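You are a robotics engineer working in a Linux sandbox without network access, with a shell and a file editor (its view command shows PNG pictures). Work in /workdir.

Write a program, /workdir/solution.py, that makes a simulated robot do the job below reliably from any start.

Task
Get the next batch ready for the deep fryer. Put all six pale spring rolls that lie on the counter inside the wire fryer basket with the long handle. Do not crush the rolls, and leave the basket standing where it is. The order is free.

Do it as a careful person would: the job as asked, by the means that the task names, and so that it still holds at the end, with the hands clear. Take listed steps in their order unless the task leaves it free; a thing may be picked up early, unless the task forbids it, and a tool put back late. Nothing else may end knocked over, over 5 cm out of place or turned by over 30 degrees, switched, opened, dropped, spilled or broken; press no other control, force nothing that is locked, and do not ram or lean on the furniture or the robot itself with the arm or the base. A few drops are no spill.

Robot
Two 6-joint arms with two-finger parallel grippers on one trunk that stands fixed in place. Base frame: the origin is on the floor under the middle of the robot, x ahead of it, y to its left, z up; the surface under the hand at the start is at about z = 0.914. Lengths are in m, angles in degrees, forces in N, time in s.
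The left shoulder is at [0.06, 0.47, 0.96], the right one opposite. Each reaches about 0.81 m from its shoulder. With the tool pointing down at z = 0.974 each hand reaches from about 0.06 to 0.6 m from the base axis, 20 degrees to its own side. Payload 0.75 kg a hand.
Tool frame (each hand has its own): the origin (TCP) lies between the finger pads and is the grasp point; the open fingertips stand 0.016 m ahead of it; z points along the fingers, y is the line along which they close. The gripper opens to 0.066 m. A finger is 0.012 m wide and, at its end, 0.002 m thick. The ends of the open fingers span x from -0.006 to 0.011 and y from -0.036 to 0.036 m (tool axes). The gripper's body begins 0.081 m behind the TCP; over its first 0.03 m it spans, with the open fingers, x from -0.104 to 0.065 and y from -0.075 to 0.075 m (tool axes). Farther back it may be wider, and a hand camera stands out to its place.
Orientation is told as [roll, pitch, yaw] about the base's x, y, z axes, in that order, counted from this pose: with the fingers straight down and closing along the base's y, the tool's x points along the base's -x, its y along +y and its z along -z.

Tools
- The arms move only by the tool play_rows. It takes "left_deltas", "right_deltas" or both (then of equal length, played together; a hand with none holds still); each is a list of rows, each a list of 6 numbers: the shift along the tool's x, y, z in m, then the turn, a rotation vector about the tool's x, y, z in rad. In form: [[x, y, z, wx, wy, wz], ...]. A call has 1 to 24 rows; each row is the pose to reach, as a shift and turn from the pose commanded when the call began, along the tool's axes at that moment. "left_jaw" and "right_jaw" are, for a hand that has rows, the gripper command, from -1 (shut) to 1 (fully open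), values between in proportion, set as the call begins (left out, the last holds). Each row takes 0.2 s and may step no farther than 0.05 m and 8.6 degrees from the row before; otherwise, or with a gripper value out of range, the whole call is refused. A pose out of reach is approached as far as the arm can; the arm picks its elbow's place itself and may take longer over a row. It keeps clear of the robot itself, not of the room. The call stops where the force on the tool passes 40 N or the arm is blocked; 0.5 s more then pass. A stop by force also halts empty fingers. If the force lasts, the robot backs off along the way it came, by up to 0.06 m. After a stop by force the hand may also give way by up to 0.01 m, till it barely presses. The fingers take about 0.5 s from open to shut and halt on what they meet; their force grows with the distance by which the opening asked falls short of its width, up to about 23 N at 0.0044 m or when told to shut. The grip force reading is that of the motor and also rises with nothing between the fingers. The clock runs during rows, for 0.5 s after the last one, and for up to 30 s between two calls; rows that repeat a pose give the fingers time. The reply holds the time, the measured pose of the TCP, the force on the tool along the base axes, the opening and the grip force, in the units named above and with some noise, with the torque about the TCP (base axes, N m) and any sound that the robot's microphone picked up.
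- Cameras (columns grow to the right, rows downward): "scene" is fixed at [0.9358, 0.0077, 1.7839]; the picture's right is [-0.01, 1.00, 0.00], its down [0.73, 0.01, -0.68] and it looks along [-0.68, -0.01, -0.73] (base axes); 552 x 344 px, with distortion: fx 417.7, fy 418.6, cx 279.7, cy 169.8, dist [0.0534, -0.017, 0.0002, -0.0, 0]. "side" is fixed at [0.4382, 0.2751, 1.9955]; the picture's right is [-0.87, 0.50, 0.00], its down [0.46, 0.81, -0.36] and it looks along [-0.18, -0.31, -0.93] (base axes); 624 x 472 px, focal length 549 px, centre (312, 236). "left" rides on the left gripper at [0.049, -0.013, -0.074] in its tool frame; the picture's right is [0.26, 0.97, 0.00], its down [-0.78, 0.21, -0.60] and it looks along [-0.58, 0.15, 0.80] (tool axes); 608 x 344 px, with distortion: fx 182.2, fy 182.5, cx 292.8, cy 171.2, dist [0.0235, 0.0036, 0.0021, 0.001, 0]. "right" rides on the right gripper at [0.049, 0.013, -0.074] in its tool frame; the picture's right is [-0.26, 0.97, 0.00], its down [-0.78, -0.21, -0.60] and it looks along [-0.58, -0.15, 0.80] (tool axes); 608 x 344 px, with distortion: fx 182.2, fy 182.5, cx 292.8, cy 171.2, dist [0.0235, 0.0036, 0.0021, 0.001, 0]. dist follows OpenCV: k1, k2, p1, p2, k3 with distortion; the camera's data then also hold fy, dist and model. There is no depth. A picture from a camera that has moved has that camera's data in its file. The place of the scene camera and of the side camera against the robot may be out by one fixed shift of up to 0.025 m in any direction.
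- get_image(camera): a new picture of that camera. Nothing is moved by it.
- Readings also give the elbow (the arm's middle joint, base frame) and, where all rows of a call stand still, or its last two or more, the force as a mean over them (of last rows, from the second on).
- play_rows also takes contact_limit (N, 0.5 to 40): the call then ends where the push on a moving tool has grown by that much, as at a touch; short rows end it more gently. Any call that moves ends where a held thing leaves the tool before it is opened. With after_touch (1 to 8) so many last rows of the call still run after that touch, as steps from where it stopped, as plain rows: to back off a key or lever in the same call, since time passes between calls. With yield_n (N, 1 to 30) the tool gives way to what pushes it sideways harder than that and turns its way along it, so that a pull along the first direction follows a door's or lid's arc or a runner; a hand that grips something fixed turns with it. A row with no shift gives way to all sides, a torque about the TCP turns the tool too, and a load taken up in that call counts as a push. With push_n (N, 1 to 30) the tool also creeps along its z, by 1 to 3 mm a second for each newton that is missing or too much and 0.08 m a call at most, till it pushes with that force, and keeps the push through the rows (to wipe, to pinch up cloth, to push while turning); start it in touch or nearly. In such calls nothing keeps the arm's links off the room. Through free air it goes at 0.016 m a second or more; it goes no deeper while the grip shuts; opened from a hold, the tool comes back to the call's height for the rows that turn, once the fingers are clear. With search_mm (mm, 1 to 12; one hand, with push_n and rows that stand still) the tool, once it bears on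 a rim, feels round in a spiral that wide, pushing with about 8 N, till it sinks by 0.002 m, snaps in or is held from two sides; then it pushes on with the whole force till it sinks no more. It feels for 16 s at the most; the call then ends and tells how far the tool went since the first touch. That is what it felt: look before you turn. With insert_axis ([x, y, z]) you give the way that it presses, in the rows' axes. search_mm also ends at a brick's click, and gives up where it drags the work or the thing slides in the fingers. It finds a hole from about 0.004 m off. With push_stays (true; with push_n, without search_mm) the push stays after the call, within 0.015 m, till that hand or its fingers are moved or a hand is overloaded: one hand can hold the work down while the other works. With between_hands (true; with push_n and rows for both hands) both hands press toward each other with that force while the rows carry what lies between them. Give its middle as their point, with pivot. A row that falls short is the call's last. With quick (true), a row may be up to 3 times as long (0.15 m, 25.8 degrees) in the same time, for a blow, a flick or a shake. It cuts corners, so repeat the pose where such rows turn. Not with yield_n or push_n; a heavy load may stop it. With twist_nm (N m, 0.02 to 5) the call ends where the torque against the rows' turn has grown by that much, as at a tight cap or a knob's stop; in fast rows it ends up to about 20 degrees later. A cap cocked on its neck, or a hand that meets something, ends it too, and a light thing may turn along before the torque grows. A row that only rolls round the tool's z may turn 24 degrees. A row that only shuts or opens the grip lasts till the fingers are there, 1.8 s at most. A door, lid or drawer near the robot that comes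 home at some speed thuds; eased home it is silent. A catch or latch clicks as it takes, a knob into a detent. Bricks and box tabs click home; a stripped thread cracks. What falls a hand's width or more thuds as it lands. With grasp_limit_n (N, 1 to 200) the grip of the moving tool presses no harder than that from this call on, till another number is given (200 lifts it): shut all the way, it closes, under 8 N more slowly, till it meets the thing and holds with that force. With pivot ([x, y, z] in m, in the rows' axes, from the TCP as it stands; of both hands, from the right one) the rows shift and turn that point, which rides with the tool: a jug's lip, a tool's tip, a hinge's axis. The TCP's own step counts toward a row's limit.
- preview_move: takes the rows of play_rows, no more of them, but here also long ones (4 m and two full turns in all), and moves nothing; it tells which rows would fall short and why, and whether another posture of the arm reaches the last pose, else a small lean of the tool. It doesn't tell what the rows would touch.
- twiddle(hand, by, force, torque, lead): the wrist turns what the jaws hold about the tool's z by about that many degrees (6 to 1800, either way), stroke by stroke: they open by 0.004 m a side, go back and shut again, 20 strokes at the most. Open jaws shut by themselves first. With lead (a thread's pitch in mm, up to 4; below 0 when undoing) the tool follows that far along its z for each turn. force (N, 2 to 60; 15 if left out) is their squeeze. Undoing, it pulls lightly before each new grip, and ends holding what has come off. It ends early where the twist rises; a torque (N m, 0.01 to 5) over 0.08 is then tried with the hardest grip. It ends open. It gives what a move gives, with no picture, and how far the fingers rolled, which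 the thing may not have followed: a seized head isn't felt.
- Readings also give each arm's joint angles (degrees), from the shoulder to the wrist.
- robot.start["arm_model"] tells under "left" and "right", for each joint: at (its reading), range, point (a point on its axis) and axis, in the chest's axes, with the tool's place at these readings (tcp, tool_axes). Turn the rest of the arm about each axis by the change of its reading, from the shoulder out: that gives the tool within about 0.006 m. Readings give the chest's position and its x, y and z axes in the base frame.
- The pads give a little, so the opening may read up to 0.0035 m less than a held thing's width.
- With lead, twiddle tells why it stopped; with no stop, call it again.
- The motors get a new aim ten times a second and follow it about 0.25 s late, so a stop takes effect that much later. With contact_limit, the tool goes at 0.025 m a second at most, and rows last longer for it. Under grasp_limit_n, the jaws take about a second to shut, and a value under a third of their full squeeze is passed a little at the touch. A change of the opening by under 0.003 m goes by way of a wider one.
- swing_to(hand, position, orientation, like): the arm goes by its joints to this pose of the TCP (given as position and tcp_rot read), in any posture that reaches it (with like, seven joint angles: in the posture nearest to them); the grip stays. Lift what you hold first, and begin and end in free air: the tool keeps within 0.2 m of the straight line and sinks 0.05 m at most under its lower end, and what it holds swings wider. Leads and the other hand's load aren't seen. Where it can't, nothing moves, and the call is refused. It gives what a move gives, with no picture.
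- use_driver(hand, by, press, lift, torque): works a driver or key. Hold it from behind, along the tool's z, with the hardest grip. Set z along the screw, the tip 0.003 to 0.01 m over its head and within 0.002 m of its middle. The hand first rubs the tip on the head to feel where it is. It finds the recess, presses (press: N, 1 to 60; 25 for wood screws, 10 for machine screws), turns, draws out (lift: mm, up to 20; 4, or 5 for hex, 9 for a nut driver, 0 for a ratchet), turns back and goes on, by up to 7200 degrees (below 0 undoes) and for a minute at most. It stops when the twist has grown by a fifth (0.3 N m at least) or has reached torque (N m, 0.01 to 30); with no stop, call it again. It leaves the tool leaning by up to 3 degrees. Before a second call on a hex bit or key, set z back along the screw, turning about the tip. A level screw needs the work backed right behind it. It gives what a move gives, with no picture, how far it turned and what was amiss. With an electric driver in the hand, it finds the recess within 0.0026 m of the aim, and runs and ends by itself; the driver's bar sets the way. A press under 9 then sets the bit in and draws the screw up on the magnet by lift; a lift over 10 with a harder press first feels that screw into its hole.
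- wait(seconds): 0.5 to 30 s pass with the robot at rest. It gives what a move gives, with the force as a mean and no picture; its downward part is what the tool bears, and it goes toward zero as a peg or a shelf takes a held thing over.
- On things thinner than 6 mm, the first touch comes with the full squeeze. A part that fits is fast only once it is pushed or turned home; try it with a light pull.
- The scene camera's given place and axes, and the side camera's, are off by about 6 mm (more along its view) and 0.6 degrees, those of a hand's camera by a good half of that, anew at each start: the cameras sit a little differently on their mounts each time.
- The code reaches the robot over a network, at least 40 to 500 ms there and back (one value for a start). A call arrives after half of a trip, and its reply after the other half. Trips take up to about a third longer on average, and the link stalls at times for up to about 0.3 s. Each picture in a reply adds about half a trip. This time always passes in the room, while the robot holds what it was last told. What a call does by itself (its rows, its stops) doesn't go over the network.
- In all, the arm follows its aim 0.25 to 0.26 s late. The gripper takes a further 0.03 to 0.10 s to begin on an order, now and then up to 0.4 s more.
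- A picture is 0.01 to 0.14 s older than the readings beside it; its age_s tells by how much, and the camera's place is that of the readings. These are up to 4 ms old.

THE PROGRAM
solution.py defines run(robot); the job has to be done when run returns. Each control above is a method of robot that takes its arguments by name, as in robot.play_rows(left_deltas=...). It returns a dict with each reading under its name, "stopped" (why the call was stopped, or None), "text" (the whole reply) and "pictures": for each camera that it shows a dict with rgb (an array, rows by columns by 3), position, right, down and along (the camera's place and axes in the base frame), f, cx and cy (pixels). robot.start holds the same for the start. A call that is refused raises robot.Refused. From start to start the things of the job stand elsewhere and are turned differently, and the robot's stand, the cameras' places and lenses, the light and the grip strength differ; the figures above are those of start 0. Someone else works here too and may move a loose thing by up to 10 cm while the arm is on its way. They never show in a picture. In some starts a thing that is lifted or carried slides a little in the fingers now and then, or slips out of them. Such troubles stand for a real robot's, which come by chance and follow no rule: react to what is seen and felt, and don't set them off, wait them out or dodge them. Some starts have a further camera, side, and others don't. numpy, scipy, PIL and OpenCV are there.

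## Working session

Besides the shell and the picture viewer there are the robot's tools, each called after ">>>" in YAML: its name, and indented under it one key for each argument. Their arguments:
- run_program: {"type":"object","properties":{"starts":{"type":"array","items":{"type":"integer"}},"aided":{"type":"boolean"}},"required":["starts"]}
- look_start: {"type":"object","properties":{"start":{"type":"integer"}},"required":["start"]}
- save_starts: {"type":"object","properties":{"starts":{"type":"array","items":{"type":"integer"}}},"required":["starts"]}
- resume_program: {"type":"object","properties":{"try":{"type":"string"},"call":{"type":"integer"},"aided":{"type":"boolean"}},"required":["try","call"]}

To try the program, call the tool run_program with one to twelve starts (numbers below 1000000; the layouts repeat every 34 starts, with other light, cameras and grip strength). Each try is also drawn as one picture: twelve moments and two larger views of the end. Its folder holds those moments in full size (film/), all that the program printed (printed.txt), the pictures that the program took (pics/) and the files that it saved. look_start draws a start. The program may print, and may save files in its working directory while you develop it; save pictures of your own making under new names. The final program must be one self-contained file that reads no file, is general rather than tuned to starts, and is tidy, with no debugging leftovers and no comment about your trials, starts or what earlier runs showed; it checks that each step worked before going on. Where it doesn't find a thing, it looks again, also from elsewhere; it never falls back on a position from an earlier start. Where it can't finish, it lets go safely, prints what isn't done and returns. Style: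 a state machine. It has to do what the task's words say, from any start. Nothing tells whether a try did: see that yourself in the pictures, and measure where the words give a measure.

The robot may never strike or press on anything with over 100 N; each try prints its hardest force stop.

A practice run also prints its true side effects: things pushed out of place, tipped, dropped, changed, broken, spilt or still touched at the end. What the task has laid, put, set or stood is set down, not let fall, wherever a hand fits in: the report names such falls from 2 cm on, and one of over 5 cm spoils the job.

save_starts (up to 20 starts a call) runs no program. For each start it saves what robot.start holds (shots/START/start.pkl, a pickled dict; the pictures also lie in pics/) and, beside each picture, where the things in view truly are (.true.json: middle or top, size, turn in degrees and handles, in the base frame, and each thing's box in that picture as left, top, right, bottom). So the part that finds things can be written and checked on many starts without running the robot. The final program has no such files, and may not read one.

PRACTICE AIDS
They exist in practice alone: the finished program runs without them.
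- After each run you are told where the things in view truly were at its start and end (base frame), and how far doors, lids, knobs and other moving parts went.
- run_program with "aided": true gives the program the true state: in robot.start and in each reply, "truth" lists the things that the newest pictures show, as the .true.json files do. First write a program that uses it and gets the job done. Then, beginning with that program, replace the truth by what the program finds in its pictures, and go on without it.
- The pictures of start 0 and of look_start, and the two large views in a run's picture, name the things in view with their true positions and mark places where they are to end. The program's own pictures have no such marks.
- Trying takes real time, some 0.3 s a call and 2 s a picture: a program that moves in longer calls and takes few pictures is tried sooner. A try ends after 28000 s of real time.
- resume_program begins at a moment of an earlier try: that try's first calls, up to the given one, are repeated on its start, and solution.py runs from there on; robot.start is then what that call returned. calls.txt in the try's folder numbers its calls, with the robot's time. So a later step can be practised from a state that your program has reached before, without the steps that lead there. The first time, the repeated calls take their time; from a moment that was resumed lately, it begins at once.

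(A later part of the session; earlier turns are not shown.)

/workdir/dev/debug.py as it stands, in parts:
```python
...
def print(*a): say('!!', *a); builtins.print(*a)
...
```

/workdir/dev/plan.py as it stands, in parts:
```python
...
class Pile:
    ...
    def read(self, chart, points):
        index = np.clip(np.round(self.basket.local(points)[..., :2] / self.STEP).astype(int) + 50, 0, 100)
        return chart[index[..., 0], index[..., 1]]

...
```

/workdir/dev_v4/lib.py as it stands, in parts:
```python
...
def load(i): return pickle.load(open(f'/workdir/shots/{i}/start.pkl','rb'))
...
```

>>> run_program:
  starts: [224669,537151,882982,871630,860076,302659,18936,767404,697789,760319,1865,37995]
  aided: true

```text
start 224669: the program ran to its end; ended at 395 s after 196 calls; force stops 0; side effects: spring roll was let fall 2 cm into its place; picture: runs/020_start224669/film.png
truly, at the start (base frame, m): spring roll middle [0.522, -0.212, 0.926], turned -121.0 degrees; fryer basket top [0.535, -0.014, 0.918], turned 82.0 degrees; spring roll middle [0.44, -0.345, 0.925], turned 146.0 degrees; spring roll middle [0.379, -0.246, 0.926], turned 7.0 degrees; spring roll middle [0.54, 0.192, 0.926], turned -103.0 degrees; spring roll middle [0.452, 0.169, 0.926], turned -52.0 degrees; spring roll middle [0.349, 0.175, 0.927], turned -83.0 degrees; tea towel middle [0.449, 0.41, 0.917], its own corners [[0.354, 0.272, 0.915], [0.36, 0.271, 0.917], [0.36, 0.281, 0.918], [0.357, 0.283, 0.919]], 26% lying open; trivet middle [0.49, 0.72, 0.923], turned -90.0 degrees; raw chicken nugget middle [0.65, -0.47, 0.933], turned -89.0 degrees
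truly, at the end (base frame, m): spring roll middle [0.573, -0.019, 0.957], turned -155.0 degrees; fryer basket top [0.534, -0.014, 0.918], turned 82.0 degrees; spring roll middle [0.476, 0.025, 0.929], turned 46.0 degrees; spring roll middle [0.499, 0.003, 0.93], turned -130.0 degrees; spring roll middle [0.547, -0.054, 0.943], turned 11.0 degrees; spring roll middle [0.551, 0.014, 0.933], turned -94.0 degrees; spring roll middle [0.58, -0.029, 0.931], turned -92.0 degrees; tea towel middle [0.449, 0.41, 0.917], its own corners [[0.354, 0.272, 0.915], [0.36, 0.271, 0.917], [0.36, 0.281, 0.918], [0.357, 0.283, 0.919]], 26% lying open; raw chicken nugget middle [0.65, -0.47, 0.933], turned -89.0 degrees
truly, parts that move: kitchen scale tare button slides from 0 (shut) to 2 (open) mm: -0 at the start, -0 to -0 on the way, -0 at the end; left cupboard door turns from 0 (shut) to 108 (open) degrees: 0 at the start, 0 to 0 on the way, 0 at the end
Done: 6 rolls are in the basket.

start 537151: the program ran to its end; ended at 479 s after 216 calls; force stops 0; side effects: none; picture: runs/020_start537151/film.png
truly, at the start (base frame, m): spring roll middle [0.693, -0.142, 0.926], turned 39.0 degrees; fryer basket top [0.54, 0.0, 0.918], turned 90.0 degrees; spring roll middle [0.529, -0.327, 0.925], turned 176.0 degrees; spring roll middle [0.431, -0.159, 0.926], turned -22.0 degrees; spring roll middle [0.623, 0.2, 0.926], turned 16.0 degrees; spring roll middle [0.543, 0.199, 0.926], turned 88.0 degrees; spring roll middle [0.409, 0.204, 0.927], turned -45.0 degrees; tea towel middle [0.499, 0.41, 0.917], its own corners [[0.404, 0.272, 0.915], [0.41, 0.271, 0.917], [0.41, 0.281, 0.918], [0.407, 0.283, 0.919]], 26% lying open; trivet middle [0.54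, 0.72, 0.923], turned -90.0 degrees
truly, at the end (base frame, m): spring roll middle [0.632, 0.012, 0.931], turned 80.0 degrees; fryer basket top [0.54, 0.0, 0.918], turned 90.0 degrees; spring roll middle [0.589, 0.015, 0.929], turned -84.0 degrees; spring roll middle [0.551, 0.015, 0.93], turned -96.0 degrees; spring roll middle [0.519, 0.036, 0.943], turned -4.0 degrees; spring roll middle [0.507, -0.068, 0.932], turned 174.0 degrees; spring roll middle [0.594, -0.003, 0.953], turned -108.0 degrees; tea towel middle [0.499, 0.41, 0.917], its own corners [[0.404, 0.272, 0.915], [0.41, 0.271, 0.917], [0.41, 0.281, 0.918], [0.407, 0.283, 0.919]], 26% lying open; trivet middle [0.54, 0.72, 0.923], turned -90.0 degrees
truly, parts that move: kitchen scale tare button slides from 0 (shut) to 2 (open) mm: -0 at the start, -0 to -0 on the way, -0 at the end; left cupboard door turns from 0 (shut) to 108 (open) degrees: 0 at the start, 0 to 0 on the way, 0 at the end
Done: 6 rolls are in the basket.

start 882982: the program ran to its end; ended at 437 s after 204 calls; force stops 0; side effects: none; picture: runs/020_start882982/film.png
truly, at the start (base frame, m): spring roll middle [0.473, -0.267, 0.926], turned -71.0 degrees; fryer basket top [0.49, -0.05, 0.918], turned 90.0 degrees; spring roll middle [0.442, -0.413, 0.925], turned 12.0 degrees; spring roll middle [0.369, -0.248, 0.926], turned 167.0 degrees; spring roll middle [0.588, 0.132, 0.926], turned -54.0 degrees; spring roll middle [0.407, 0.07, 0.926], turned -177.0 degrees; spring roll middle [0.453, 0.147, 0.927], turned 11.0 degrees; tea towel middle [0.449, 0.36, 0.917], its own corners [[0.354, 0.222, 0.915], [0.36, 0.221, 0.917], [0.36, 0.231, 0.918], [0.357, 0.233, 0.919]], 26% lying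 open; trivet middle [0.49, 0.67, 0.923], turned -90.0 degrees; raw chicken nugget middle [0.65, -0.52, 0.933], turned -89.0 degrees
truly, at the end (base frame, m): spring roll middle [0.474, -0.035, 0.933], turned -95.0 degrees; fryer basket top [0.49, -0.05, 0.918], turned 90.0 degrees; spring roll middle [0.522, -0.011, 0.949], turned -69.0 degrees; spring roll middle [0.442, -0.04, 0.93], turned -100.0 degrees; spring roll middle [0.507, -0.054, 0.93], turned -81.0 degrees; spring roll middle [0.536, -0.083, 0.955], turned 49.0 degrees; spring roll middle [0.538, -0.059, 0.931], turned -81.0 degrees; tea towel middle [0.449, 0.36, 0.917], its own corners [[0.354, 0.222, 0.915], [0.36, 0.221, 0.917], [0.36, 0.231, 0.918], [0.357, 0.233, 0.919]], 26% lying open; trivet middle [0.49, 0.67, 0.923], turned -90.0 degrees; raw chicken nugget middle [0.65, -0.52, 0.933], turned -89.0 degrees
truly, parts that move: kitchen scale tare button slides from 0 (shut) to 2 (open) mm: -0 at the start, -0 to -0 on the way, -0 at the end; left cupboard door turns from 0 (shut) to 108 (open) degrees: 0 at the start, 0 to 0 on the way, 0 at the end
Done: 6 rolls are in the basket.

start 871630: the program ran to its end; ended at 438 s after 203 calls; force stops 0; side effects: none; picture: runs/020_start871630/film.png
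truly, at the start (base frame, m): spring roll middle [0.523, -0.292, 0.926], turned -118.0 degrees; fryer basket top [0.491, 0.027, 0.918], turned 94.0 degrees; spring roll middle [0.498, -0.143, 0.925], turned 92.0 degrees; spring roll middle [0.388, -0.235, 0.926], turned -128.0 degrees; spring roll middle [0.63, 0.258, 0.926], turned -175.0 degrees; spring roll middle [0.47, 0.26, 0.926], turned -90.0 degrees; spring roll middle [0.373, 0.282, 0.927], turned -152.0 degrees; tea towel middle [0.449, 0.46, 0.917], its own corners [[0.354, 0.322, 0.915], [0.36, 0.321, 0.917], [0.36, 0.331, 0.918], [0.357, 0.333, 0.919]], 26% lying open; kitchen scale tare button middle [0.619, 0.325, 0.933], slid to -0.0 (shut 0.0, open 0.002); raw chicken nugget middle [0.65, -0.42, 0.933], turned -89.0 degrees; trivet middle [0.49, 0.77, 0.923], turned -90.0 degrees
truly, at the end (base frame, m): spring roll middle [0.532, 0.041, 0.93], turned -87.0 degrees; fryer basket top [0.491, 0.027, 0.918], turned 94.0 degrees; spring roll middle [0.504, 0.04, 0.932], turned 92.0 degrees; spring roll middle [0.475, 0.036, 0.93], turned -88.0 degrees; spring roll middle [0.525, 0.018, 0.951], turned 91.0 degrees; spring roll middle [0.455, 0.002, 0.948], turned -166.0 degrees; spring roll middle [0.586, 0.005, 0.933], turned -93.0 degrees; tea towel middle [0.449, 0.46, 0.917], its own corners [[0.354, 0.322, 0.915], [0.36, 0.321, 0.917], [0.36, 0.331, 0.918], [0.357, 0.333, 0.919]], 26% lying open; kitchen scale tare button middle [0.619, 0.325, 0.933], slid to -0.0 (shut 0.0, open 0.002); raw chicken nugget middle [0.65, -0.42, 0.933], turned -89.0 degrees; trivet middle [0.49, 0.77, 0.923], turned -90.0 degrees
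truly, parts that move: kitchen scale tare button slides from 0 (shut) to 2 (open) mm: -0 at the start, -0 to -0 on the way, -0 at the end
Done: 6 rolls are in the basket.

start 860076: the program ran to its end; ended at 417 s after 201 calls; force stops 0; side effects: none; picture: runs/020_start860076/film.png
truly, at the start (base frame, m): spring roll middle [0.472, -0.363, 0.926], turned 140.0 degrees; fryer basket top [0.44, 0.0, 0.918], turned 90.0 degrees; spring roll middle [0.508, -0.141, 0.925], turned 166.0 degrees; spring roll middle [0.341, -0.239, 0.926], turned 67.0 degrees; spring roll middle [0.581, 0.198, 0.926], turned 21.0 degrees; spring roll middle [0.444, 0.187, 0.926], turned -12.0 degrees; spring roll middle [0.33, 0.209, 0.927], turned -1.0 degrees; tea towel middle [0.399, 0.41, 0.917], its own corners [[0.304, 0.272, 0.915], [0.31, 0.271, 0.917], [0.31, 0.281, 0.918], [0.307, 0.283, 0.919]], 26% lying open; trivet middle [0.44, 0.72, 0.923], turned -90.0 degrees; raw chicken nugget middle [0.6, -0.47, 0.933], turned -89.0 degrees; kitchen scale tare button middle [0.569, 0.275, 0.933], slid to -0.0 (shut 0.0, open 0.002); raw chicken nugget middle [0.642, -0.436, 0.933], turned 94.0 degrees; raw chicken nugget middle [0.642, -0.504, 0.933], turned -93.0 degrees; dinner plate middle [0.665, -0.47, 0.926], turned -90.0 degrees; kitchen scale middle [0.655, 0.33, 0.923], turned -90.0 degrees
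truly, at the end (base frame, m): spring roll middle [0.409, 0.012, 0.93], turned 78.0 degrees; fryer basket top [0.44, 0.0, 0.918], turned 90.0 degrees; spring roll middle [0.539, -0.002, 0.932], turned -90.0 degrees; spring roll middle [0.451, 0.013, 0.952], turned 97.0 degrees; spring roll middle [0.457, -0.012, 0.93], turned -91.0 degrees; spring roll middle [0.484, -0.007, 0.933], turned -91.0 degrees; spring roll middle [0.512, -0.006, 0.931], turned -91.0 degrees; tea towel middle [0.399, 0.41, 0.917], its own corners [[0.304, 0.272, 0.915], [0.31, 0.271, 0.917], [0.31, 0.281, 0.918], [0.307, 0.283, 0.919]], 26% lying open; trivet middle [0.44, 0.72, 0.923], turned -90.0 degrees; raw chicken nugget middle [0.6, -0.47, 0.933], turned -89.0 degrees; kitchen scale tare button middle [0.569, 0.275, 0.933], slid to -0.0 (shut 0.0, open 0.002); raw chicken nugget middle [0.642, -0.436, 0.933], turned 94.0 degrees; raw chicken nugget middle [0.642, -0.504, 0.933], turned -93.0 degrees; dinner plate middle [0.665, -0.47, 0.926], turned -90.0 degrees
truly, parts that move: kitchen scale tare button slides from 0 (shut) to 2 (open) mm: -0 at the start, -0 to -0 on the way, -0 at the end; left cupboard door turns from 0 (shut) to 108 (open) degrees: 0 at the start, 0 to 0 on the way, 0 at the end
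Done: 6 rolls are in the basket.

start 302659: the program ran to its end; ended at 484 s after 244 calls; force stops 0; side effects: none; picture: runs/020_start302659/film.png
truly, at the start (base frame, m): spring roll middle [0.576, -0.416, 0.926], turned -51.0 degrees; fryer basket top [0.495, -0.108, 0.918], turned 96.0 degrees; spring roll middle [0.52, -0.28, 0.925], turned -90.0 degrees; spring roll middle [0.421, -0.337, 0.926], turned -137.0 degrees; spring roll middle [0.66, 0.126, 0.926], turned 6.0 degrees; spring roll middle [0.534, 0.102, 0.926], turned 114.0 degrees; spring roll middle [0.411, 0.141, 0.927], turned 112.0 degrees; tea towel middle [0.499, 0.36, 0.917], its own corners [[0.404, 0.222, 0.915], [0.41, 0.221, 0.917], [0.41, 0.231, 0.918], [0.407, 0.233, 0.919]], 26% lying open; trivet middle [0.54, 0.67, 0.923], turned -90.0 degrees
truly, at the end (base frame, m): spring roll middle [0.474, -0.106, 0.93], turned 97.0 degrees; fryer basket top [0.495, -0.11, 0.918], turned 97.0 degrees; spring roll middle [0.495, -0.107, 0.946], turned -93.0 degrees; spring roll middle [0.566, -0.108, 0.945], turned 88.0 degrees; spring roll middle [0.518, -0.088, 0.93], turned 73.0 degrees; spring roll middle [0.592, -0.105, 0.932], turned -83.0 degrees; spring roll middle [0.549, -0.091, 0.931], turned 73.0 degrees; tea towel middle [0.499, 0.36, 0.917], its own corners [[0.404, 0.222, 0.915], [0.41, 0.221, 0.917], [0.41, 0.231, 0.918], [0.407, 0.233, 0.919]], 26% lying open; trivet middle [0.54, 0.67, 0.923], turned -90.0 degrees
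truly, parts that move: kitchen scale tare button slides from 0 (shut) to 2 (open) mm: -0 at the start, -0 to -0 on the way, -0 at the end; left cupboard door turns from 0 (shut) to 108 (open) degrees: 0 at the start, 0 to 0 on the way, 0 at the end
Done: 6 rolls are in the basket.

start 18936: the program ran to its end; ended at 396 s after 206 calls; force stops 0; side effects: none; picture: runs/020_start18936/film.png
truly, at the start (base frame, m): spring roll middle [0.464, -0.21, 0.926], turned 22.0 degrees; fryer basket top [0.513, 0.018, 0.918], turned 73.0 degrees; spring roll middle [0.436, -0.314, 0.925], turned -17.0 degrees; spring roll middle [0.35, -0.247, 0.926], turned -9.0 degrees; spring roll middle [0.518, 0.213, 0.926], turned -72.0 degrees; spring roll middle [0.415, 0.227, 0.926], turned -98.0 degrees; spring roll middle [0.328, 0.27, 0.927], turned -150.0 degrees; tea towel middle [0.399, 0.46, 0.917], its own corners [[0.304, 0.322, 0.915], [0.31, 0.321, 0.917], [0.31, 0.331, 0.918], [0.307, 0.333, 0.919]], 26% lying open; raw chicken nugget middle [0.6, -0.42, 0.933], turned -89.0 degrees; kitchen scale tare button middle [0.569, 0.325, 0.933], slid to -0.0 (shut 0.0, open 0.002); trivet middle [0.44, 0.77, 0.923], turned -90.0 degrees; raw chicken nugget middle [0.642, -0.454, 0.933], turned -93.0 degrees; raw chicken nugget middle [0.642, -0.386, 0.933], turned 94.0 degrees; kitchen scale middle [0.655, 0.38, 0.923], turned -90.0 degrees; dinner plate middle [0.665, -0.42, 0.926], turned -90.0 degrees
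truly, at the end (base frame, m): spring roll middle [0.559, 0.015, 0.947], turned 72.0 degrees; fryer basket top [0.513, 0.018, 0.918], turned 73.0 degrees; spring roll middle [0.575, 0.013, 0.929], turned -104.0 degrees; spring roll middle [0.538, 0.023, 0.93], turned -110.0 degrees; spring roll middle [0.502, -0.019, 0.947], turned -162.0 degrees; spring roll middle [0.441, 0.011, 0.93], turned 89.0 degrees; spring roll middle [0.512, 0.047, 0.945], turned -62.0 degrees; tea towel middle [0.399, 0.46, 0.917], its own corners [[0.304, 0.322, 0.915], [0.31, 0.321, 0.917], [0.31, 0.331, 0.918], [0.307, 0.333, 0.919]], 26% lying open; raw chicken nugget middle [0.6, -0.42, 0.933], turned -89.0 degrees; trivet middle [0.44, 0.77, 0.923], turned -90.0 degrees; raw chicken nugget middle [0.642, -0.454, 0.933], turned -93.0 degrees; raw chicken nugget middle [0.642, -0.386, 0.933], turned 94.0 degrees; kitchen scale middle [0.655, 0.38, 0.923], turned -90.0 degrees; dinner plate middle [0.665, -0.42, 0.926], turned -90.0 degrees
truly, parts that move: kitchen scale tare button slides from 0 (shut) to 2 (open) mm: -0 at the start, -0 to -0 on the way, -0 at the end; dial turns from 0 (shut) to 355 (open) degrees: 0 at the start, 0 to 0 on the way, 0 at the end; left cupboard door turns from 0 (shut) to 108 (open) degrees: 0 at the start, 0 to 0 on the way, 0 at the end
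Done: 6 rolls are in the basket.

start 767404: the program ran to its end; ended at 396 s after 207 calls; force stops 0; side effects: none; picture: runs/020_start767404/film.png
truly, at the start (base frame, m): spring roll middle [0.393, -0.188, 0.926], turned 146.0 degrees; fryer basket top [0.419, -0.029, 0.918], turned 98.0 degrees; spring roll middle [0.581, -0.195, 0.925], turned 6.0 degrees; spring roll middle [0.391, -0.29, 0.926], turned -43.0 degrees; spring roll middle [0.555, 0.188, 0.926], turned -72.0 degrees; spring roll middle [0.462, 0.168, 0.926], turned 1.0 degrees; spring roll middle [0.355, 0.184, 0.927], turned 54.0 degrees; tea towel middle [0.449, 0.41, 0.917], its own corners [[0.354, 0.272, 0.915], [0.36, 0.271, 0.917], [0.36, 0.281, 0.918], [0.357, 0.283, 0.919]], 26% lying open; trivet middle [0.49, 0.72, 0.923], turned -90.0 degrees; raw chicken nugget middle [0.65, -0.47, 0.933], turned -89.0 degrees; kitchen scale tare button middle [0.619, 0.275, 0.933], slid to -0.0 (shut 0.0, open 0.002)
truly, at the end (base frame, m): spring roll middle [0.417, -0.025, 0.951], turned 98.0 degrees; fryer basket top [0.419, -0.029, 0.918], turned 97.0 degrees; spring roll middle [0.404, -0.024, 0.931], turned 99.0 degrees; spring roll middle [0.376, -0.032, 0.93], turned -81.0 degrees; spring roll middle [0.458, -0.038, 0.948], turned -82.0 degrees; spring roll middle [0.437, -0.04, 0.93], turned -81.0 degrees; spring roll middle [0.475, -0.032, 0.931], turned -82.0 degrees; tea towel middle [0.449, 0.41, 0.917], its own corners [[0.354, 0.272, 0.915], [0.36, 0.271, 0.917], [0.36, 0.281, 0.918], [0.357, 0.283, 0.919]], 26% lying open; trivet middle [0.49, 0.72, 0.923], turned -90.0 degrees; raw chicken nugget middle [0.65, -0.47, 0.933], turned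 -89.0 degrees; kitchen scale tare button middle [0.619, 0.275, 0.933], slid to -0.0 (shut 0.0, open 0.002)
truly, parts that move: kitchen scale tare button slides from 0 (shut) to 2 (open) mm: -0 at the start, -0 to -0 on the way, -0 at the end; left cupboard door turns from 0 (shut) to 108 (open) degrees: 0 at the start, 0 to 0 on the way, 0 at the end; right cupboard door turns from 0 (shut) to 108 (open) degrees: 0 at the start, 0 to 0 on the way, 0 at the end
Done: 6 rolls are in the basket.

start 697789: the program ran to its end; ended at 453 s after 207 calls; force stops 0; side effects: none; picture: runs/020_start697789/film.png
truly, at the start (base frame, m): spring roll middle [0.522, -0.097, 0.926], turned 169.0 degrees; fryer basket top [0.44, 0.05, 0.918], turned 90.0 degrees; spring roll middle [0.336, -0.086, 0.925], turned -19.0 degrees; spring roll middle [0.388, -0.29, 0.926], turned 17.0 degrees; spring roll middle [0.496, 0.252, 0.926], turned 69.0 degrees; spring roll middle [0.42, 0.26, 0.926], turned -90.0 degrees; spring roll middle [0.342, 0.272, 0.927], turned 141.0 degrees; tea towel middle [0.399, 0.46, 0.917], its own corners [[0.304, 0.322, 0.915], [0.31, 0.321, 0.917], [0.31, 0.331, 0.918], [0.307, 0.333, 0.919]], 26% lying open; kitchen scale tare button middle [0.569, 0.325, 0.933], slid to -0.0 (shut 0.0, open 0.002); raw chicken nugget middle [0.6, -0.42, 0.933], turned -89.0 degrees; trivet middle [0.44, 0.77, 0.923], turned -90.0 degrees; raw chicken nugget middle [0.642, -0.454, 0.933], turned -93.0 degrees; raw chicken nugget middle [0.642, -0.386, 0.933], turned 94.0 degrees; kitchen scale middle [0.655, 0.38, 0.923], turned -90.0 degrees; dinner plate middle [0.665, -0.42, 0.926], turned -90.0 degrees
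truly, at the end (base frame, m): spring roll middle [0.517, 0.081, 0.93], turned 94.0 degrees; fryer basket top [0.44, 0.05, 0.918], turned 90.0 degrees; spring roll middle [0.505, 0.06, 0.952], turned -108.0 degrees; spring roll middle [0.484, 0.062, 0.93], turned 86.0 degrees; spring roll middle [0.393, 0.063, 0.93], turned 91.0 degrees; spring roll middle [0.459, 0.043, 0.946], turned -92.0 degrees; spring roll middle [0.435, 0.048, 0.931], turned 90.0 degrees; tea towel middle [0.399, 0.46, 0.917], its own corners [[0.304, 0.322, 0.915], [0.31, 0.321, 0.917], [0.31, 0.331, 0.918], [0.307, 0.333, 0.919]], 26% lying open; kitchen scale tare button middle [0.569, 0.325, 0.933], slid to -0.0 (shut 0.0, open 0.002); raw chicken nugget middle [0.6, -0.42, 0.933], turned -89.0 degrees; trivet middle [0.44, 0.77, 0.923], turned -90.0 degrees; raw chicken nugget middle [0.642, -0.454, 0.933], turned -93.0 degrees; raw chicken nugget middle [0.642, -0.386, 0.933], turned 94.0 degrees; kitchen scale middle [0.655, 0.38, 0.923], turned -90.0 degrees; dinner plate middle [0.665, -0.42, 0.926], turned -90.0 degrees
truly, parts that move: kitchen scale tare button slides from 0 (shut) to 2 (open) mm: -0 at the start, -0 to -0 on the way, -0 at the end
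Done: 6 rolls are in the basket.

start 760319: the program ran to its end; ended at 412 s after 213 calls; force stops 0; side effects: none; picture: runs/020_start760319/film.png
truly, at the start (base frame, m): spring roll middle [0.379, -0.254, 0.926], turned 168.0 degrees; fryer basket top [0.439, 0.007, 0.918], turned 78.0 degrees; spring roll middle [0.369, -0.314, 0.925], turned 176.0 degrees; spring roll middle [0.398, -0.189, 0.926], turned 171.0 degrees; spring roll middle [0.503, 0.24, 0.926], turned 76.0 degrees; spring roll middle [0.385, 0.178, 0.926], turned -3.0 degrees; spring roll middle [0.37, 0.284, 0.927], turned 165.0 degrees; tea towel middle [0.399, 0.46, 0.917], its own corners [[0.304, 0.322, 0.915], [0.31, 0.321, 0.917], [0.31, 0.331, 0.918], [0.307, 0.333, 0.919]], 26% lying open; raw chicken nugget middle [0.6, -0.42, 0.933], turned -89.0 degrees; kitchen scale tare button middle [0.569, 0.325, 0.933], slid to -0.0 (shut 0.0, open 0.002); trivet middle [0.44, 0.77, 0.923], turned -90.0 degrees; raw chicken nugget middle [0.642, -0.454, 0.933], turned -93.0 degrees; raw chicken nugget middle [0.642, -0.386, 0.933], turned 94.0 degrees; kitchen scale middle [0.655, 0.38, 0.923], turned -90.0 degrees; dinner plate middle [0.665, -0.42, 0.926], turned -90.0 degrees
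truly, at the end (base frame, m): spring roll middle [0.442, 0.019, 0.93], turned 77.0 degrees; fryer basket top [0.439, 0.007, 0.918], turned 78.0 degrees; spring roll middle [0.505, -0.002, 0.929], turned -100.0 degrees; spring roll middle [0.477, 0.014, 0.93], turned 79.0 degrees; spring roll middle [0.371, 0.003, 0.93], turned -79.0 degrees; spring roll middle [0.4, 0.013, 0.933], turned -80.0 degrees; spring roll middle [0.471, 0.002, 0.954], turned 75.0 degrees; tea towel middle [0.399, 0.46, 0.917], its own corners [[0.304, 0.322, 0.915], [0.31, 0.321, 0.917], [0.31, 0.331, 0.918], [0.307, 0.333, 0.919]], 26% lying open; kitchen scale tare button middle [0.569, 0.325, 0.933], slid to -0.0 (shut 0.0, open 0.002); raw chicken nugget middle [0.6, -0.42, 0.933], turned -89.0 degrees; raw chicken nugget middle [0.642, -0.454, 0.933], turned -93.0 degrees; raw chicken nugget middle [0.642, -0.386, 0.933], turned 94.0 degrees; kitchen scale middle [0.655, 0.38, 0.923], turned -90.0 degrees; dinner plate middle [0.665, -0.42, 0.926], turned -90.0 degrees
truly, parts that move: kitchen scale tare button slides from 0 (shut) to 2 (open) mm: -0 at the start, -0 to -0 on the way, -0 at the end; left cupboard door turns from 0 (shut) to 108 (open) degrees: 0 at the start, 0 to 0 on the way, 0 at the end
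Done: 6 rolls are in the basket.

start 1865: the program ran to its end; ended at 477 s after 212 calls; force stops 0; side effects: none; picture: runs/020_start1865/film.png
truly, at the start (base frame, m): spring roll middle [0.533, -0.263, 0.926], turned -64.0 degrees; fryer basket top [0.415, -0.013, 0.918], turned 92.0 degrees; spring roll middle [0.528, -0.157, 0.925], turned 161.0 degrees; spring roll middle [0.406, -0.297, 0.926], turned 36.0 degrees; spring roll middle [0.552, 0.17, 0.926], turned -73.0 degrees; spring roll middle [0.479, 0.174, 0.926], turned 79.0 degrees; spring roll middle [0.385, 0.226, 0.927], turned -144.0 degrees; tea towel middle [0.449, 0.41, 0.917], its own corners [[0.354, 0.272, 0.915], [0.36, 0.271, 0.917], [0.36, 0.281, 0.918], [0.357, 0.283, 0.919]], 26% lying open; trivet middle [0.49, 0.72, 0.923], turned -90.0 degrees; raw chicken nugget middle [0.65, -0.47, 0.933], turned -89.0 degrees; kitchen scale tare button middle [0.619, 0.275, 0.933], slid to -0.0 (shut 0.0, open 0.002)
truly, at the end (base frame, m): spring roll middle [0.39, -0.023, 0.931], turned 87.0 degrees; fryer basket top [0.415, -0.013, 0.918], turned 92.0 degrees; spring roll middle [0.41, -0.018, 0.951], turned -92.0 degrees; spring roll middle [0.363, -0.005, 0.93], turned 85.0 degrees; spring roll middle [0.42, -0.024, 0.93], turned -89.0 degrees; spring roll middle [0.447, -0.011, 0.933], turned 90.0 degrees; spring roll middle [0.475, -0.022, 0.931], turned -90.0 degrees; tea towel middle [0.449, 0.41, 0.917], its own corners [[0.354, 0.272, 0.915], [0.36, 0.271, 0.917], [0.36, 0.281, 0.918], [0.357, 0.283, 0.919]], 26% lying open; raw chicken nugget middle [0.65, -0.47, 0.933], turned -89.0 degrees; kitchen scale tare button middle [0.619, 0.275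, 0.933], slid to -0.0 (shut 0.0, open 0.002)
truly, parts that move: kitchen scale tare button slides from 0 (shut) to 2 (open) mm: -0 at the start, -0 to -0 on the way, -0 at the end; left cupboard door turns from 0 (shut) to 108 (open) degrees: 0 at the start, 0 to 0 on the way, 0 at the end
Done: 6 rolls are in the basket.

start 37995: the program ran to its end; ended at 456 s after 214 calls; force stops 0; side effects: none; picture: runs/020_start37995/film.png
truly, at the start (base frame, m): spring roll middle [0.536, -0.088, 0.926], turned -158.0 degrees; fryer basket top [0.44, 0.05, 0.918], turned 90.0 degrees; spring roll middle [0.431, -0.195, 0.925], turned 142.0 degrees; spring roll middle [0.3, -0.241, 0.926], turned 115.0 degrees; spring roll middle [0.612, 0.224, 0.926], turned 18.0 degrees; spring roll middle [0.371, 0.274, 0.926], turned 28.0 degrees; spring roll middle [0.33, 0.194, 0.927], turned 19.0 degrees; tea towel middle [0.399, 0.46, 0.917], its own corners [[0.304, 0.322, 0.915], [0.31, 0.321, 0.917], [0.31, 0.331, 0.918], [0.307, 0.333, 0.919]], 26% lying open; raw chicken nugget middle [0.6, -0.42, 0.933], turned -89.0 degrees; kitchen scale tare button middle [0.569, 0.325, 0.933], slid to -0.0 (shut 0.0, open 0.002); trivet middle [0.44, 0.77, 0.923], turned -90.0 degrees; raw chicken nugget middle [0.642, -0.454, 0.933], turned -93.0 degrees; raw chicken nugget middle [0.642, -0.386, 0.933], turned 94.0 degrees; kitchen scale middle [0.655, 0.38, 0.923], turned -90.0 degrees; dinner plate middle [0.665, -0.42, 0.926], turned -90.0 degrees
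truly, at the end (base frame, m): spring roll middle [0.504, 0.064, 0.953], turned -123.0 degrees; fryer basket top [0.44, 0.05, 0.918], turned 90.0 degrees; spring roll middle [0.482, 0.054, 0.929], turned 94.0 degrees; spring roll middle [0.515, 0.051, 0.93], turned 99.0 degrees; spring roll middle [0.384, 0.042, 0.93], turned -90.0 degrees; spring roll middle [0.427, 0.041, 0.93], turned 95.0 degrees; spring roll middle [0.454, 0.061, 0.933], turned -86.0 degrees; tea towel middle [0.399, 0.46, 0.917], its own corners [[0.304, 0.322, 0.915], [0.31, 0.321, 0.917], [0.31, 0.331, 0.918], [0.307, 0.333, 0.919]], 26% lying open; kitchen scale tare button middle [0.569, 0.325, 0.933], slid to -0.0 (shut 0.0, open 0.002); raw chicken nugget middle [0.6, -0.42, 0.933], turned -89.0 degrees; trivet middle [0.44, 0.77, 0.923], turned -90.0 degrees; raw chicken nugget middle [0.642, -0.454, 0.933], turned -93.0 degrees; raw chicken nugget middle [0.642, -0.386, 0.933], turned 94.0 degrees; kitchen scale middle [0.655, 0.38, 0.923], turned -90.0 degrees; dinner plate middle [0.665, -0.42, 0.926], turned -90.0 degrees
truly, parts that move: kitchen scale tare button slides from 0 (shut) to 2 (open) mm: -0 at the start, -0 to -0 on the way, -0 at the end; right cupboard door turns from 0 (shut) to 108 (open) degrees: 0 at the start, 0 to 0 on the way, 0 at the end; left cupboard door turns from 0 (shut) to 108 (open) degrees: 0 at the start, 0 to 0 on the way, 0 at the end
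Done: 6 rolls are in the basket.
```

```bash
cd /workdir; cat > dev/t_sum.py <<'E'
import sys,re,numpy as np
num=r'-?\d+\.?\d*'
for d in sys.argv[1:]:
    t=open(d+'/trace.txt').read(); L=t.split('\n')
    c=lambda s:sum(l.startswith(s) for l in L)
    sights=np.array([[float(x) for x in m] for m in re.findall(r'al (%s) ac (%s) z %s yaw (%s)'%((num,)*4),t)]).reshape(-1,3)
    slid=[float(x) for x in re.findall(r'slid (%s)'%num,t) if float(x)>0]
    errs=np.array([[float(x) for x in re.findall(num,l.split('err mm')[1])] for l in L if 'err mm' in l])
    w=np.array([[float(x) for x in re.findall(num,l.split('->')[1])] for l in L if ' close ' in l])
    laid=[[float(x) for x in re.findall(r'(\d+)/',l)] for l in L if l.strip().startswith('laid')]
    cg=np.array([[float(x) for x in re.findall(num,l.split('strain')[1])] for l in L if 'fall,strain' in l])
    mis=[max(float(x) for x in re.findall(num,l.split('shares')[0])) for l in L if 'misfit' in l]
    print(d[5:].ljust(16),'ap%d gr%d ca%d la%d se%d re%d fb%d'%tuple(c(s) for s in('APPROACH','GRASP','CARRY','LAY','SEARCH','RECOVER','FIND')),'none%d'%t.count(' None\n'),'bk%d'%t.count('    BASKET'),
      'sight',np.abs(sights).max(0).astype(int) if len(sights) else '','slid',[round(s) for s in slid],'xy%.0f z%.0f..%.0f F%.0f'%(np.hypot(*errs[:,:2].T).max(),errs[:,2].min(),errs[:,2].max(),errs[:,3].max()),
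      'w%.0f-%.0f N%.1f'%(w[:,0].min()*1e3,w[:,0].max()*1e3,w[:,1].max()),'laid',int(max([max(l) for l in laid if l],default=0)),'cost%.0f gap%.0f fall%.0f'%(cg[:,0].max(),cg[:,1].min(),cg[:,2].max()),'mis',mis, re.findall(r'shares (.*)',t))
E
python3 dev/t_sum.py runs/020_* runs/019_*
```

```text
020_start1865    ap6 gr6 ca6 la0 se1 re0 fb1 none0 bk0 sight [5 5 2] slid [6] xy3 z-5..4 F31 w23-26 N5.0 laid 7 cost29 gap17 fall14 mis [1.9] ['[0.5, 0.78]']
020_start18936   ap6 gr6 ca6 la0 se1 re0 fb1 none0 bk0 sight [4 5 2] slid [14] xy1 z-2..2 F29 w22-26 N6.5 laid 10 cost49 gap12 fall13 mis [1.4] ['[0.55, 0.57]']
020_start224669  ap6 gr6 ca6 la0 se1 re0 fb1 none0 bk0 sight [6 5 2] slid [8] xy3 z-5..5 F34 w22-27 N6.2 laid 8 cost51 gap12 fall13 mis [1.3] ['[0.76, 0.84]']
020_start302659  ap8 gr8 ca6 la2 se1 re0 fb1 none0 bk0 sight [4 4 2] slid [] xy1 z-2..5 F36 w22-27 N5.7 laid 15 cost23 gap18 fall12 mis [1.7] ['[0.65, 0.73]']
020_start37995   ap6 gr6 ca6 la0 se1 re0 fb1 none0 bk0 sight [10  2  2] slid [9, 5] xy3 z-4..5 F18 w24-27 N4.5 laid 5 cost25 gap17 fall13 mis [1.0] ['[0.62, 0.75]']
020_start537151  ap6 gr6 ca6 la0 se1 re0 fb1 none0 bk0 sight [3 4 2] slid [10, 7, 13] xy3 z-3..4 F27 w22-27 N6.5 laid 21 cost74 gap9 fall15 mis [0.7] ['[0.61, 0.88]']
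020_start697789  ap6 gr6 ca6 la0 se1 re0 fb1 none0 bk0 sight [8 2 3] slid [] xy3 z-1..4 F24 w22-26 N5.9 laid 8 cost31 gap17 fall17 mis [0.7] ['[0.71, 0.8]']
020_start760319  ap6 gr6 ca6 la0 se1 re0 fb1 none0 bk1 sight [5 3 1] slid [4] xy3 z-4..5 F25 w24-27 N5.3 laid 9 cost36 gap13 fall12 mis [0.8] ['[0.68, 0.73]']
020_start767404  ap6 gr6 ca6 la0 se1 re0 fb1 none0 bk0 sight [4 3 2] slid [4] xy2 z-2..5 F20 w24-27 N8.8 laid 12 cost25 gap17 fall9 mis [0.9] ['[0.74, 0.88]']
020_start860076  ap6 gr6 ca6 la0 se1 re0 fb1 none0 bk0 sight [6 4 2] slid [6] xy1 z-2..3 F25 w23-26 N6.2 laid 10 cost27 gap15 fall15 mis [1.1] ['[0.71, 0.7]']
020_start871630  ap6 gr6 ca6 la0 se1 re0 fb1 none0 bk0 sight [6 4 1] slid [6] xy2 z-4..4 F29 w24-26 N5.1 laid 12 cost41 gap12 fall18 mis [0.9] ['[0.62, 0.84]']
020_start882982  ap7 gr6 ca6 la0 se1 re0 fb1 none0 bk0 sight [4 2 2] slid [] xy1 z-4..4 F26 w23-26 N5.0 laid 11 cost31 gap12 fall13 mis [0.8] ['[0.65, 0.77]']
019_start117     ap6 gr6 ca6 la0 se1 re0 fb1 none0 bk0 sight  slid [] xy3 z-0..12 F23 w22-27 N6.8 laid 0 cost37 gap12 fall15 mis [1.3] ['[0.72, 0.87]']
019_start152     ap6 gr6 ca6 la0 se1 re0 fb1 none0 bk0 sight  slid [4, 3, 11] xy3 z-2..5 F23 w22-26 N5.2 laid 0 cost43 gap12 fall20 mis [0.6] ['[0.71, 0.64]']
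019_start189     ap6 gr6 ca6 la0 se1 re0 fb1 none0 bk0 sight  slid [] xy2 z-2..11 F31 w23-27 N5.9 laid 0 cost41 gap12 fall18 mis [0.8] ['[0.62, 0.7]']
019_start229     ap8 gr8 ca6 la2 se1 re0 fb1 none0 bk0 sight  slid [] xy3 z-4..2 F35 w22-25 N6.2 laid 0 cost36 gap18 fall14 mis [1.1] ['[0.63, 0.79]']
019_start271     ap8 gr8 ca6 la2 se1 re0 fb1 none0 bk0 sight  slid [2] xy3 z-2..4 F32 w23-27 N5.9 laid 0 cost28 gap12 fall12 mis [0.5] ['[0.63, 0.67]']
019_start276     ap6 gr6 ca6 la0 se1 re0 fb1 none0 bk0 sight  slid [7, 5] xy2 z-2..7 F31 w23-27 N4.9 laid 0 cost56 gap11 fall14 mis [0.8] ['[0.69, 0.91]']
019_start329     ap6 gr6 ca6 la0 se1 re0 fb1 none0 bk0 sight  slid [6] xy4 z-3..4 F31 w23-26 N6.1 laid 0 cost46 gap11 fall14 mis [1.0] ['[0.51, 0.77]']
019_start371     ap7 gr7 ca6 la1 se2 re0 fb1 none0 bk0 sight  slid [] xy2 z-2..3 F29 w24-26 N5.3 laid 0 cost53 gap12 fall13 mis [0.6] ['[0.83, 0.51]']
019_start386     ap6 gr6 ca6 la0 se1 re0 fb1 none0 bk0 sight  slid [10] xy2 z-4..2 F26 w23-27 N8.9 laid 0 cost36 gap17 fall14 mis [0.8] ['[0.67, 0.81]']
019_start410     ap6 gr6 ca6 la0 se1 re0 fb1 none0 bk0 sight  slid [2, 6] xy2 z-2..4 F24 w24-26 N5.2 laid 0 cost41 gap12 fall12 mis [0.8] ['[0.66, 0.76]']
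```

```bash
cd /workdir; grep -B6 -A8 "    BASKET" runs/020_start760319/trace.txt | cut -c1-170; cat dev/t_grip.py; cat > dev/t_grip2.py <<'E'
import sys,pickle,numpy as np
for d in sys.argv[1:]:
    M=pickle.load(open(d+'/log.pkl','rb'))['moves']
    F=[(m['reply'][s+'_grasp_force'],m['reply'][s+'_width'],m['state'],m['n']) for m in M for s in('left','right') if .016<m['reply'][s+'_width']<.034]
    f=np.array([x[0] for x in F]); print(d[5:].ljust(16),'median %.1f'%np.median(f),'top',sorted(F,reverse=True)[:3], 'minw',min(x[1] for x in F))
E
python3 dev/t_grip2.py runs/020_* runs/019_*
```

```text
    place [ 33.6   3.2 -90.   -4.6  23.6   3.    8.6   0. ] cost,gap,fall,strain [19.5 18.  11.8  0. ]
SET_DOWN  (call 141, t=280)
      follow 145 err mm [-0.1 -1.5 -0.1] F 11
INSPECT  (call 149, t=295)
    laid 4/-1 1/0 3/0 5/1 true inside 4
CHOOSE  (call 151, t=298)
    BASKET MOVED [447.5   4.8] -12.6 [([0.439, 0.007], -12.0)]
    waiting 509,239,74(0.97) 341,175,3(0.97)
INSPECT  (call 153, t=298)
    basket at [445.1   5.5] -12.2 [([0.439, 0.007], -12.0)]
    laid 7/-1 3/0 6/0 7/0 true inside 4
CHOOSE  (call 155, t=302)
    waiting 390,177,-3(0.97) 509,237,74(0.97)
    plan left [509.  236.8] [-58.6  -9.4 -61.7 -10.7 -25.5   3.   13.2 -26.4] cost 36
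APPROACH  (call 157, t=302)
import pickle,sys
for run in sys.argv[1:]:
    M=pickle.load(open('runs/'+run+'/log.pkl','rb'))['moves']; cur=None
    for m in M:
        k=m['kw']; side='left' if 'left_deltas' in k else 'right'
        if 'grasp_limit_n' in k: cur=side; print('\n',run,m['n'],side[0],end=' ')
        elif side+'_jaw' in k: cur=None
        if cur==side and m['name']=='play_rows': print('%.1f/%.1f'%(m['reply'][side+'_width']*1e3,m['reply'][side+'_grasp_force']),end=' ')
020_start1865    median 4.4 top [(6.0, 0.0257, 'carry', 51), (6.0, 0.0221, 'set_down', 173), (5.8, 0.0223, 'carry', 168)] minw 0.0221
020_start18936   median 5.0 top [(6.5, 0.025, 'grasp', 187), (6.3, 0.0229, 'set_down', 57), (6.2, 0.025, 'carry', 190)] minw 0.0221
020_start224669  median 4.3 top [(6.4, 0.0221, 'set_down', 184), (6.2, 0.0221, 'grasp', 178), (6.1, 0.0221, 'carry', 181)] minw 0.0221
020_start302659  median 4.4 top [(6.0, 0.0221, 'lay_aside', 51), (6.0, 0.0221, 'lay_aside', 48), (5.9, 0.0221, 'lay_aside', 50)] minw 0.0221
020_start37995   median 4.4 top [(5.4, 0.0246, 'set_down', 203), (5.0, 0.0246, 'set_down', 202), (5.0, 0.0232, 'carry', 171)] minw 0.0229
020_start537151  median 5.0 top [(6.7, 0.0226, 'grasp', 50), (6.5, 0.0226, 'grasp', 48), (6.3, 0.0226, 'set_down', 59)] minw 0.0222
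020_start697789  median 4.7 top [(6.0, 0.025, 'carry', 133), (5.9, 0.025, 'grasp', 132), (5.9, 0.025, 'grasp', 130)] minw 0.0224
020_start760319  median 4.0 top [(7.6, 0.0281, 'grasp', 45), (6.0, 0.0248, 'set_down', 110), (5.9, 0.0248, 'set_down', 111)] minw 0.0234
020_start767404  median 4.2 top [(8.8, 0.0243, 'grasp', 189), (6.4, 0.0255, 'set_down', 57), (6.3, 0.0255, 'carry', 51)] minw 0.023
020_start860076  median 4.7 top [(6.2, 0.0248, 'grasp', 156), (6.0, 0.0245, 'carry', 159), (5.7, 0.0257, 'grasp', 102)] minw 0.0226
020_start871630  median 4.5 top [(5.6, 0.0253, 'carry', 130), (5.4, 0.0246, 'set_down', 82), (5.3, 0.0228, 'set_down', 163)] minw 0.0225
020_start882982  median 4.2 top [(5.7, 0.0241, 'set_down', 110), (5.4, 0.0241, 'set_down', 109), (5.3, 0.0241, 'set_down', 111)] minw 0.0231
019_start117     median 4.5 top [(6.8, 0.0256, 'grasp', 131), (6.7, 0.0288, 'grasp', 99), (6.6, 0.022, 'grasp', 68)] minw 0.022
019_start152     median 4.5 top [(5.9, 0.024, 'set_down', 105), (5.4, 0.024, 'set_down', 103), (5.4, 0.024, 'grasp', 99)] minw 0.0218
019_start189     median 4.5 top [(5.9, 0.0254, 'grasp', 180), (5.8, 0.0254, 'carry', 183), (5.7, 0.0254, 'set_down', 186)] minw 0.0226
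019_start229     median 5.7 top [(6.9, 0.0223, 'set_down', 182), (6.8, 0.0221, 'lay_aside', 206), (6.8, 0.0218, 'set_down', 233)] minw 0.0218
019_start271     median 4.5 top [(6.6, 0.0228, 'lay_aside', 124), (6.3, 0.0228, 'lay_aside', 126), (6.2, 0.0228, 'lay_aside', 127)] minw 0.0228
019_start276     median 4.1 top [(5.8, 0.026, 'set_down', 85), (5.7, 0.0274, 'grasp', 135), (5.6, 0.026, 'set_down', 83)] minw 0.0234
019_start329     median 4.4 top [(6.1, 0.0227, 'grasp', 152), (6.0, 0.0227, 'set_down', 159), (5.8, 0.0227, 'carry', 155)] minw 0.0227
019_start371     median 4.3 top [(5.4, 0.0228, 'set_down', 225), (5.3, 0.0264, 'grasp', 156), (5.3, 0.0228, 'set_down', 226)] minw 0.0228
019_start386     median 4.7 top [(8.9, 0.0231, 'grasp', 128), (6.1, 0.0224, 'set_down', 137), (5.9, 0.0222, 'set_down', 138)] minw 0.0222
019_start410     median 4.4 top [(5.2, 0.0262, 'grasp', 48), (5.2, 0.0236, 'carry', 134), (5.0, 0.0236, 'set_down', 139)] minw 0.0231
```

```bash
cd /workdir; grep "basket at" runs/020_start760319/trace.txt; python3 dev/t_grip.py 020_start767404 019_start386 020_start760319; echo
```

```text
    basket at [451.7  18. ] -12.2 [([0.439, 0.007], -12.0)]
    basket at [441.8   6.6] -12.5 [([0.439, 0.007], -12.0)]
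    basket at [445.1   5.5] -12.2 [([0.439, 0.007], -12.0)]

 020_start767404 42 l 58.3/3.6 58.3/3.9 58.3/4.3 55.3/3.8 39.9/0.1 27.7/4.4 25.5/5.7 25.5/5.4 25.5/6.3 25.5/5.9 25.5/6.2 25.5/5.7 25.5/6.4 
 020_start767404 74 l 27.7/4.5 27.6/3.7 26.8/4.6 26.6/3.5 26.6/3.8 26.6/3.6 26.6/4.0 26.6/3.4 26.6/4.5 
 020_start767404 102 l 23.8/5.1 23.6/4.1 23.6/4.1 23.6/4.1 23.6/3.9 23.6/3.9 23.6/4.3 
 020_start767404 129 r 61.0/3.2 58.1/4.4 46.0/1.8 30.0/2.1 24.9/4.4 24.9/4.7 24.9/4.9 24.9/4.3 24.9/4.7 24.9/4.9 24.9/4.5 
 020_start767404 159 r 23.9/3.8 24.1/3.7 24.1/3.8 24.1/4.1 24.1/3.5 24.1/3.5 24.1/3.5 
 020_start767404 185 r 61.9/3.9 52.8/3.8 46.4/2.3 38.6/1.2 24.3/8.8 23.0/4.0 23.0/4.1 23.0/4.0 23.0/4.6 23.0/4.2 23.0/4.5 
 019_start386 44 l 26.7/3.9 25.7/3.8 25.7/4.8 25.7/4.7 25.7/4.6 25.7/4.3 25.7/4.0 
 019_start386 70 l 23.0/5.7 22.9/5.3 22.7/5.0 22.7/5.1 22.7/5.7 22.7/5.1 22.7/4.7 22.7/5.0 
 019_start386 97 l 26.7/3.9 26.5/4.1 26.5/3.1 26.5/3.6 26.5/4.1 26.5/4.4 26.5/3.9 
 019_start386 124 r 59.4/3.9 59.3/3.6 50.2/3.1 31.5/0.1 23.1/8.9 22.4/5.5 22.4/5.8 22.4/5.4 22.4/5.7 22.4/5.7 22.4/6.1 22.2/5.9 
 019_start386 155 r 54.6/3.9 38.4/0.7 27.0/2.7 24.4/4.5 24.4/4.7 24.4/4.7 24.4/4.7 24.4/4.8 24.4/4.2 
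 019_start386 185 r 23.1/4.7 23.1/4.8 23.1/5.0 23.1/4.3 23.1/4.5 23.1/4.4 23.1/4.6 23.1/4.6 23.1/4.5 
 020_start760319 44 r 43.6/3.6 28.1/7.6 24.4/3.2 23.4/3.7 23.4/3.6 23.4/3.5 23.4/4.1 23.4/4.1 23.4/3.7 
 020_start760319 72 r 23.8/5.1 23.4/4.0 23.4/3.7 23.4/4.0 23.4/3.9 23.4/4.0 23.4/3.8 
 020_start760319 98 r 60.1/4.7 57.4/5.0 57.1/4.7 49.2/3.0 37.6/0.0 27.1/2.8 24.8/4.9 24.8/5.3 24.8/5.1 24.8/6.0 24.8/5.9 24.8/5.0 24.8/5.2 
 020_start760319 132 l 41.3/4.2 29.7/4.2 27.1/4.7 27.1/4.3 26.7/3.2 26.7/3.3 26.7/3.8 26.7/3.2 26.7/3.5 26.7/4.0 26.1/4.7 
 020_start760319 167 l 23.8/5.3 23.4/3.5 23.4/4.2 23.4/4.7 23.4/4.1 23.4/4.3 23.4/4.8 23.4/4.7 
 020_start760319 195 l 25.4/3.6 25.4/3.9 25.4/3.9 25.4/4.0 25.4/4.0 25.4/3.9 25.4/4.1 
```

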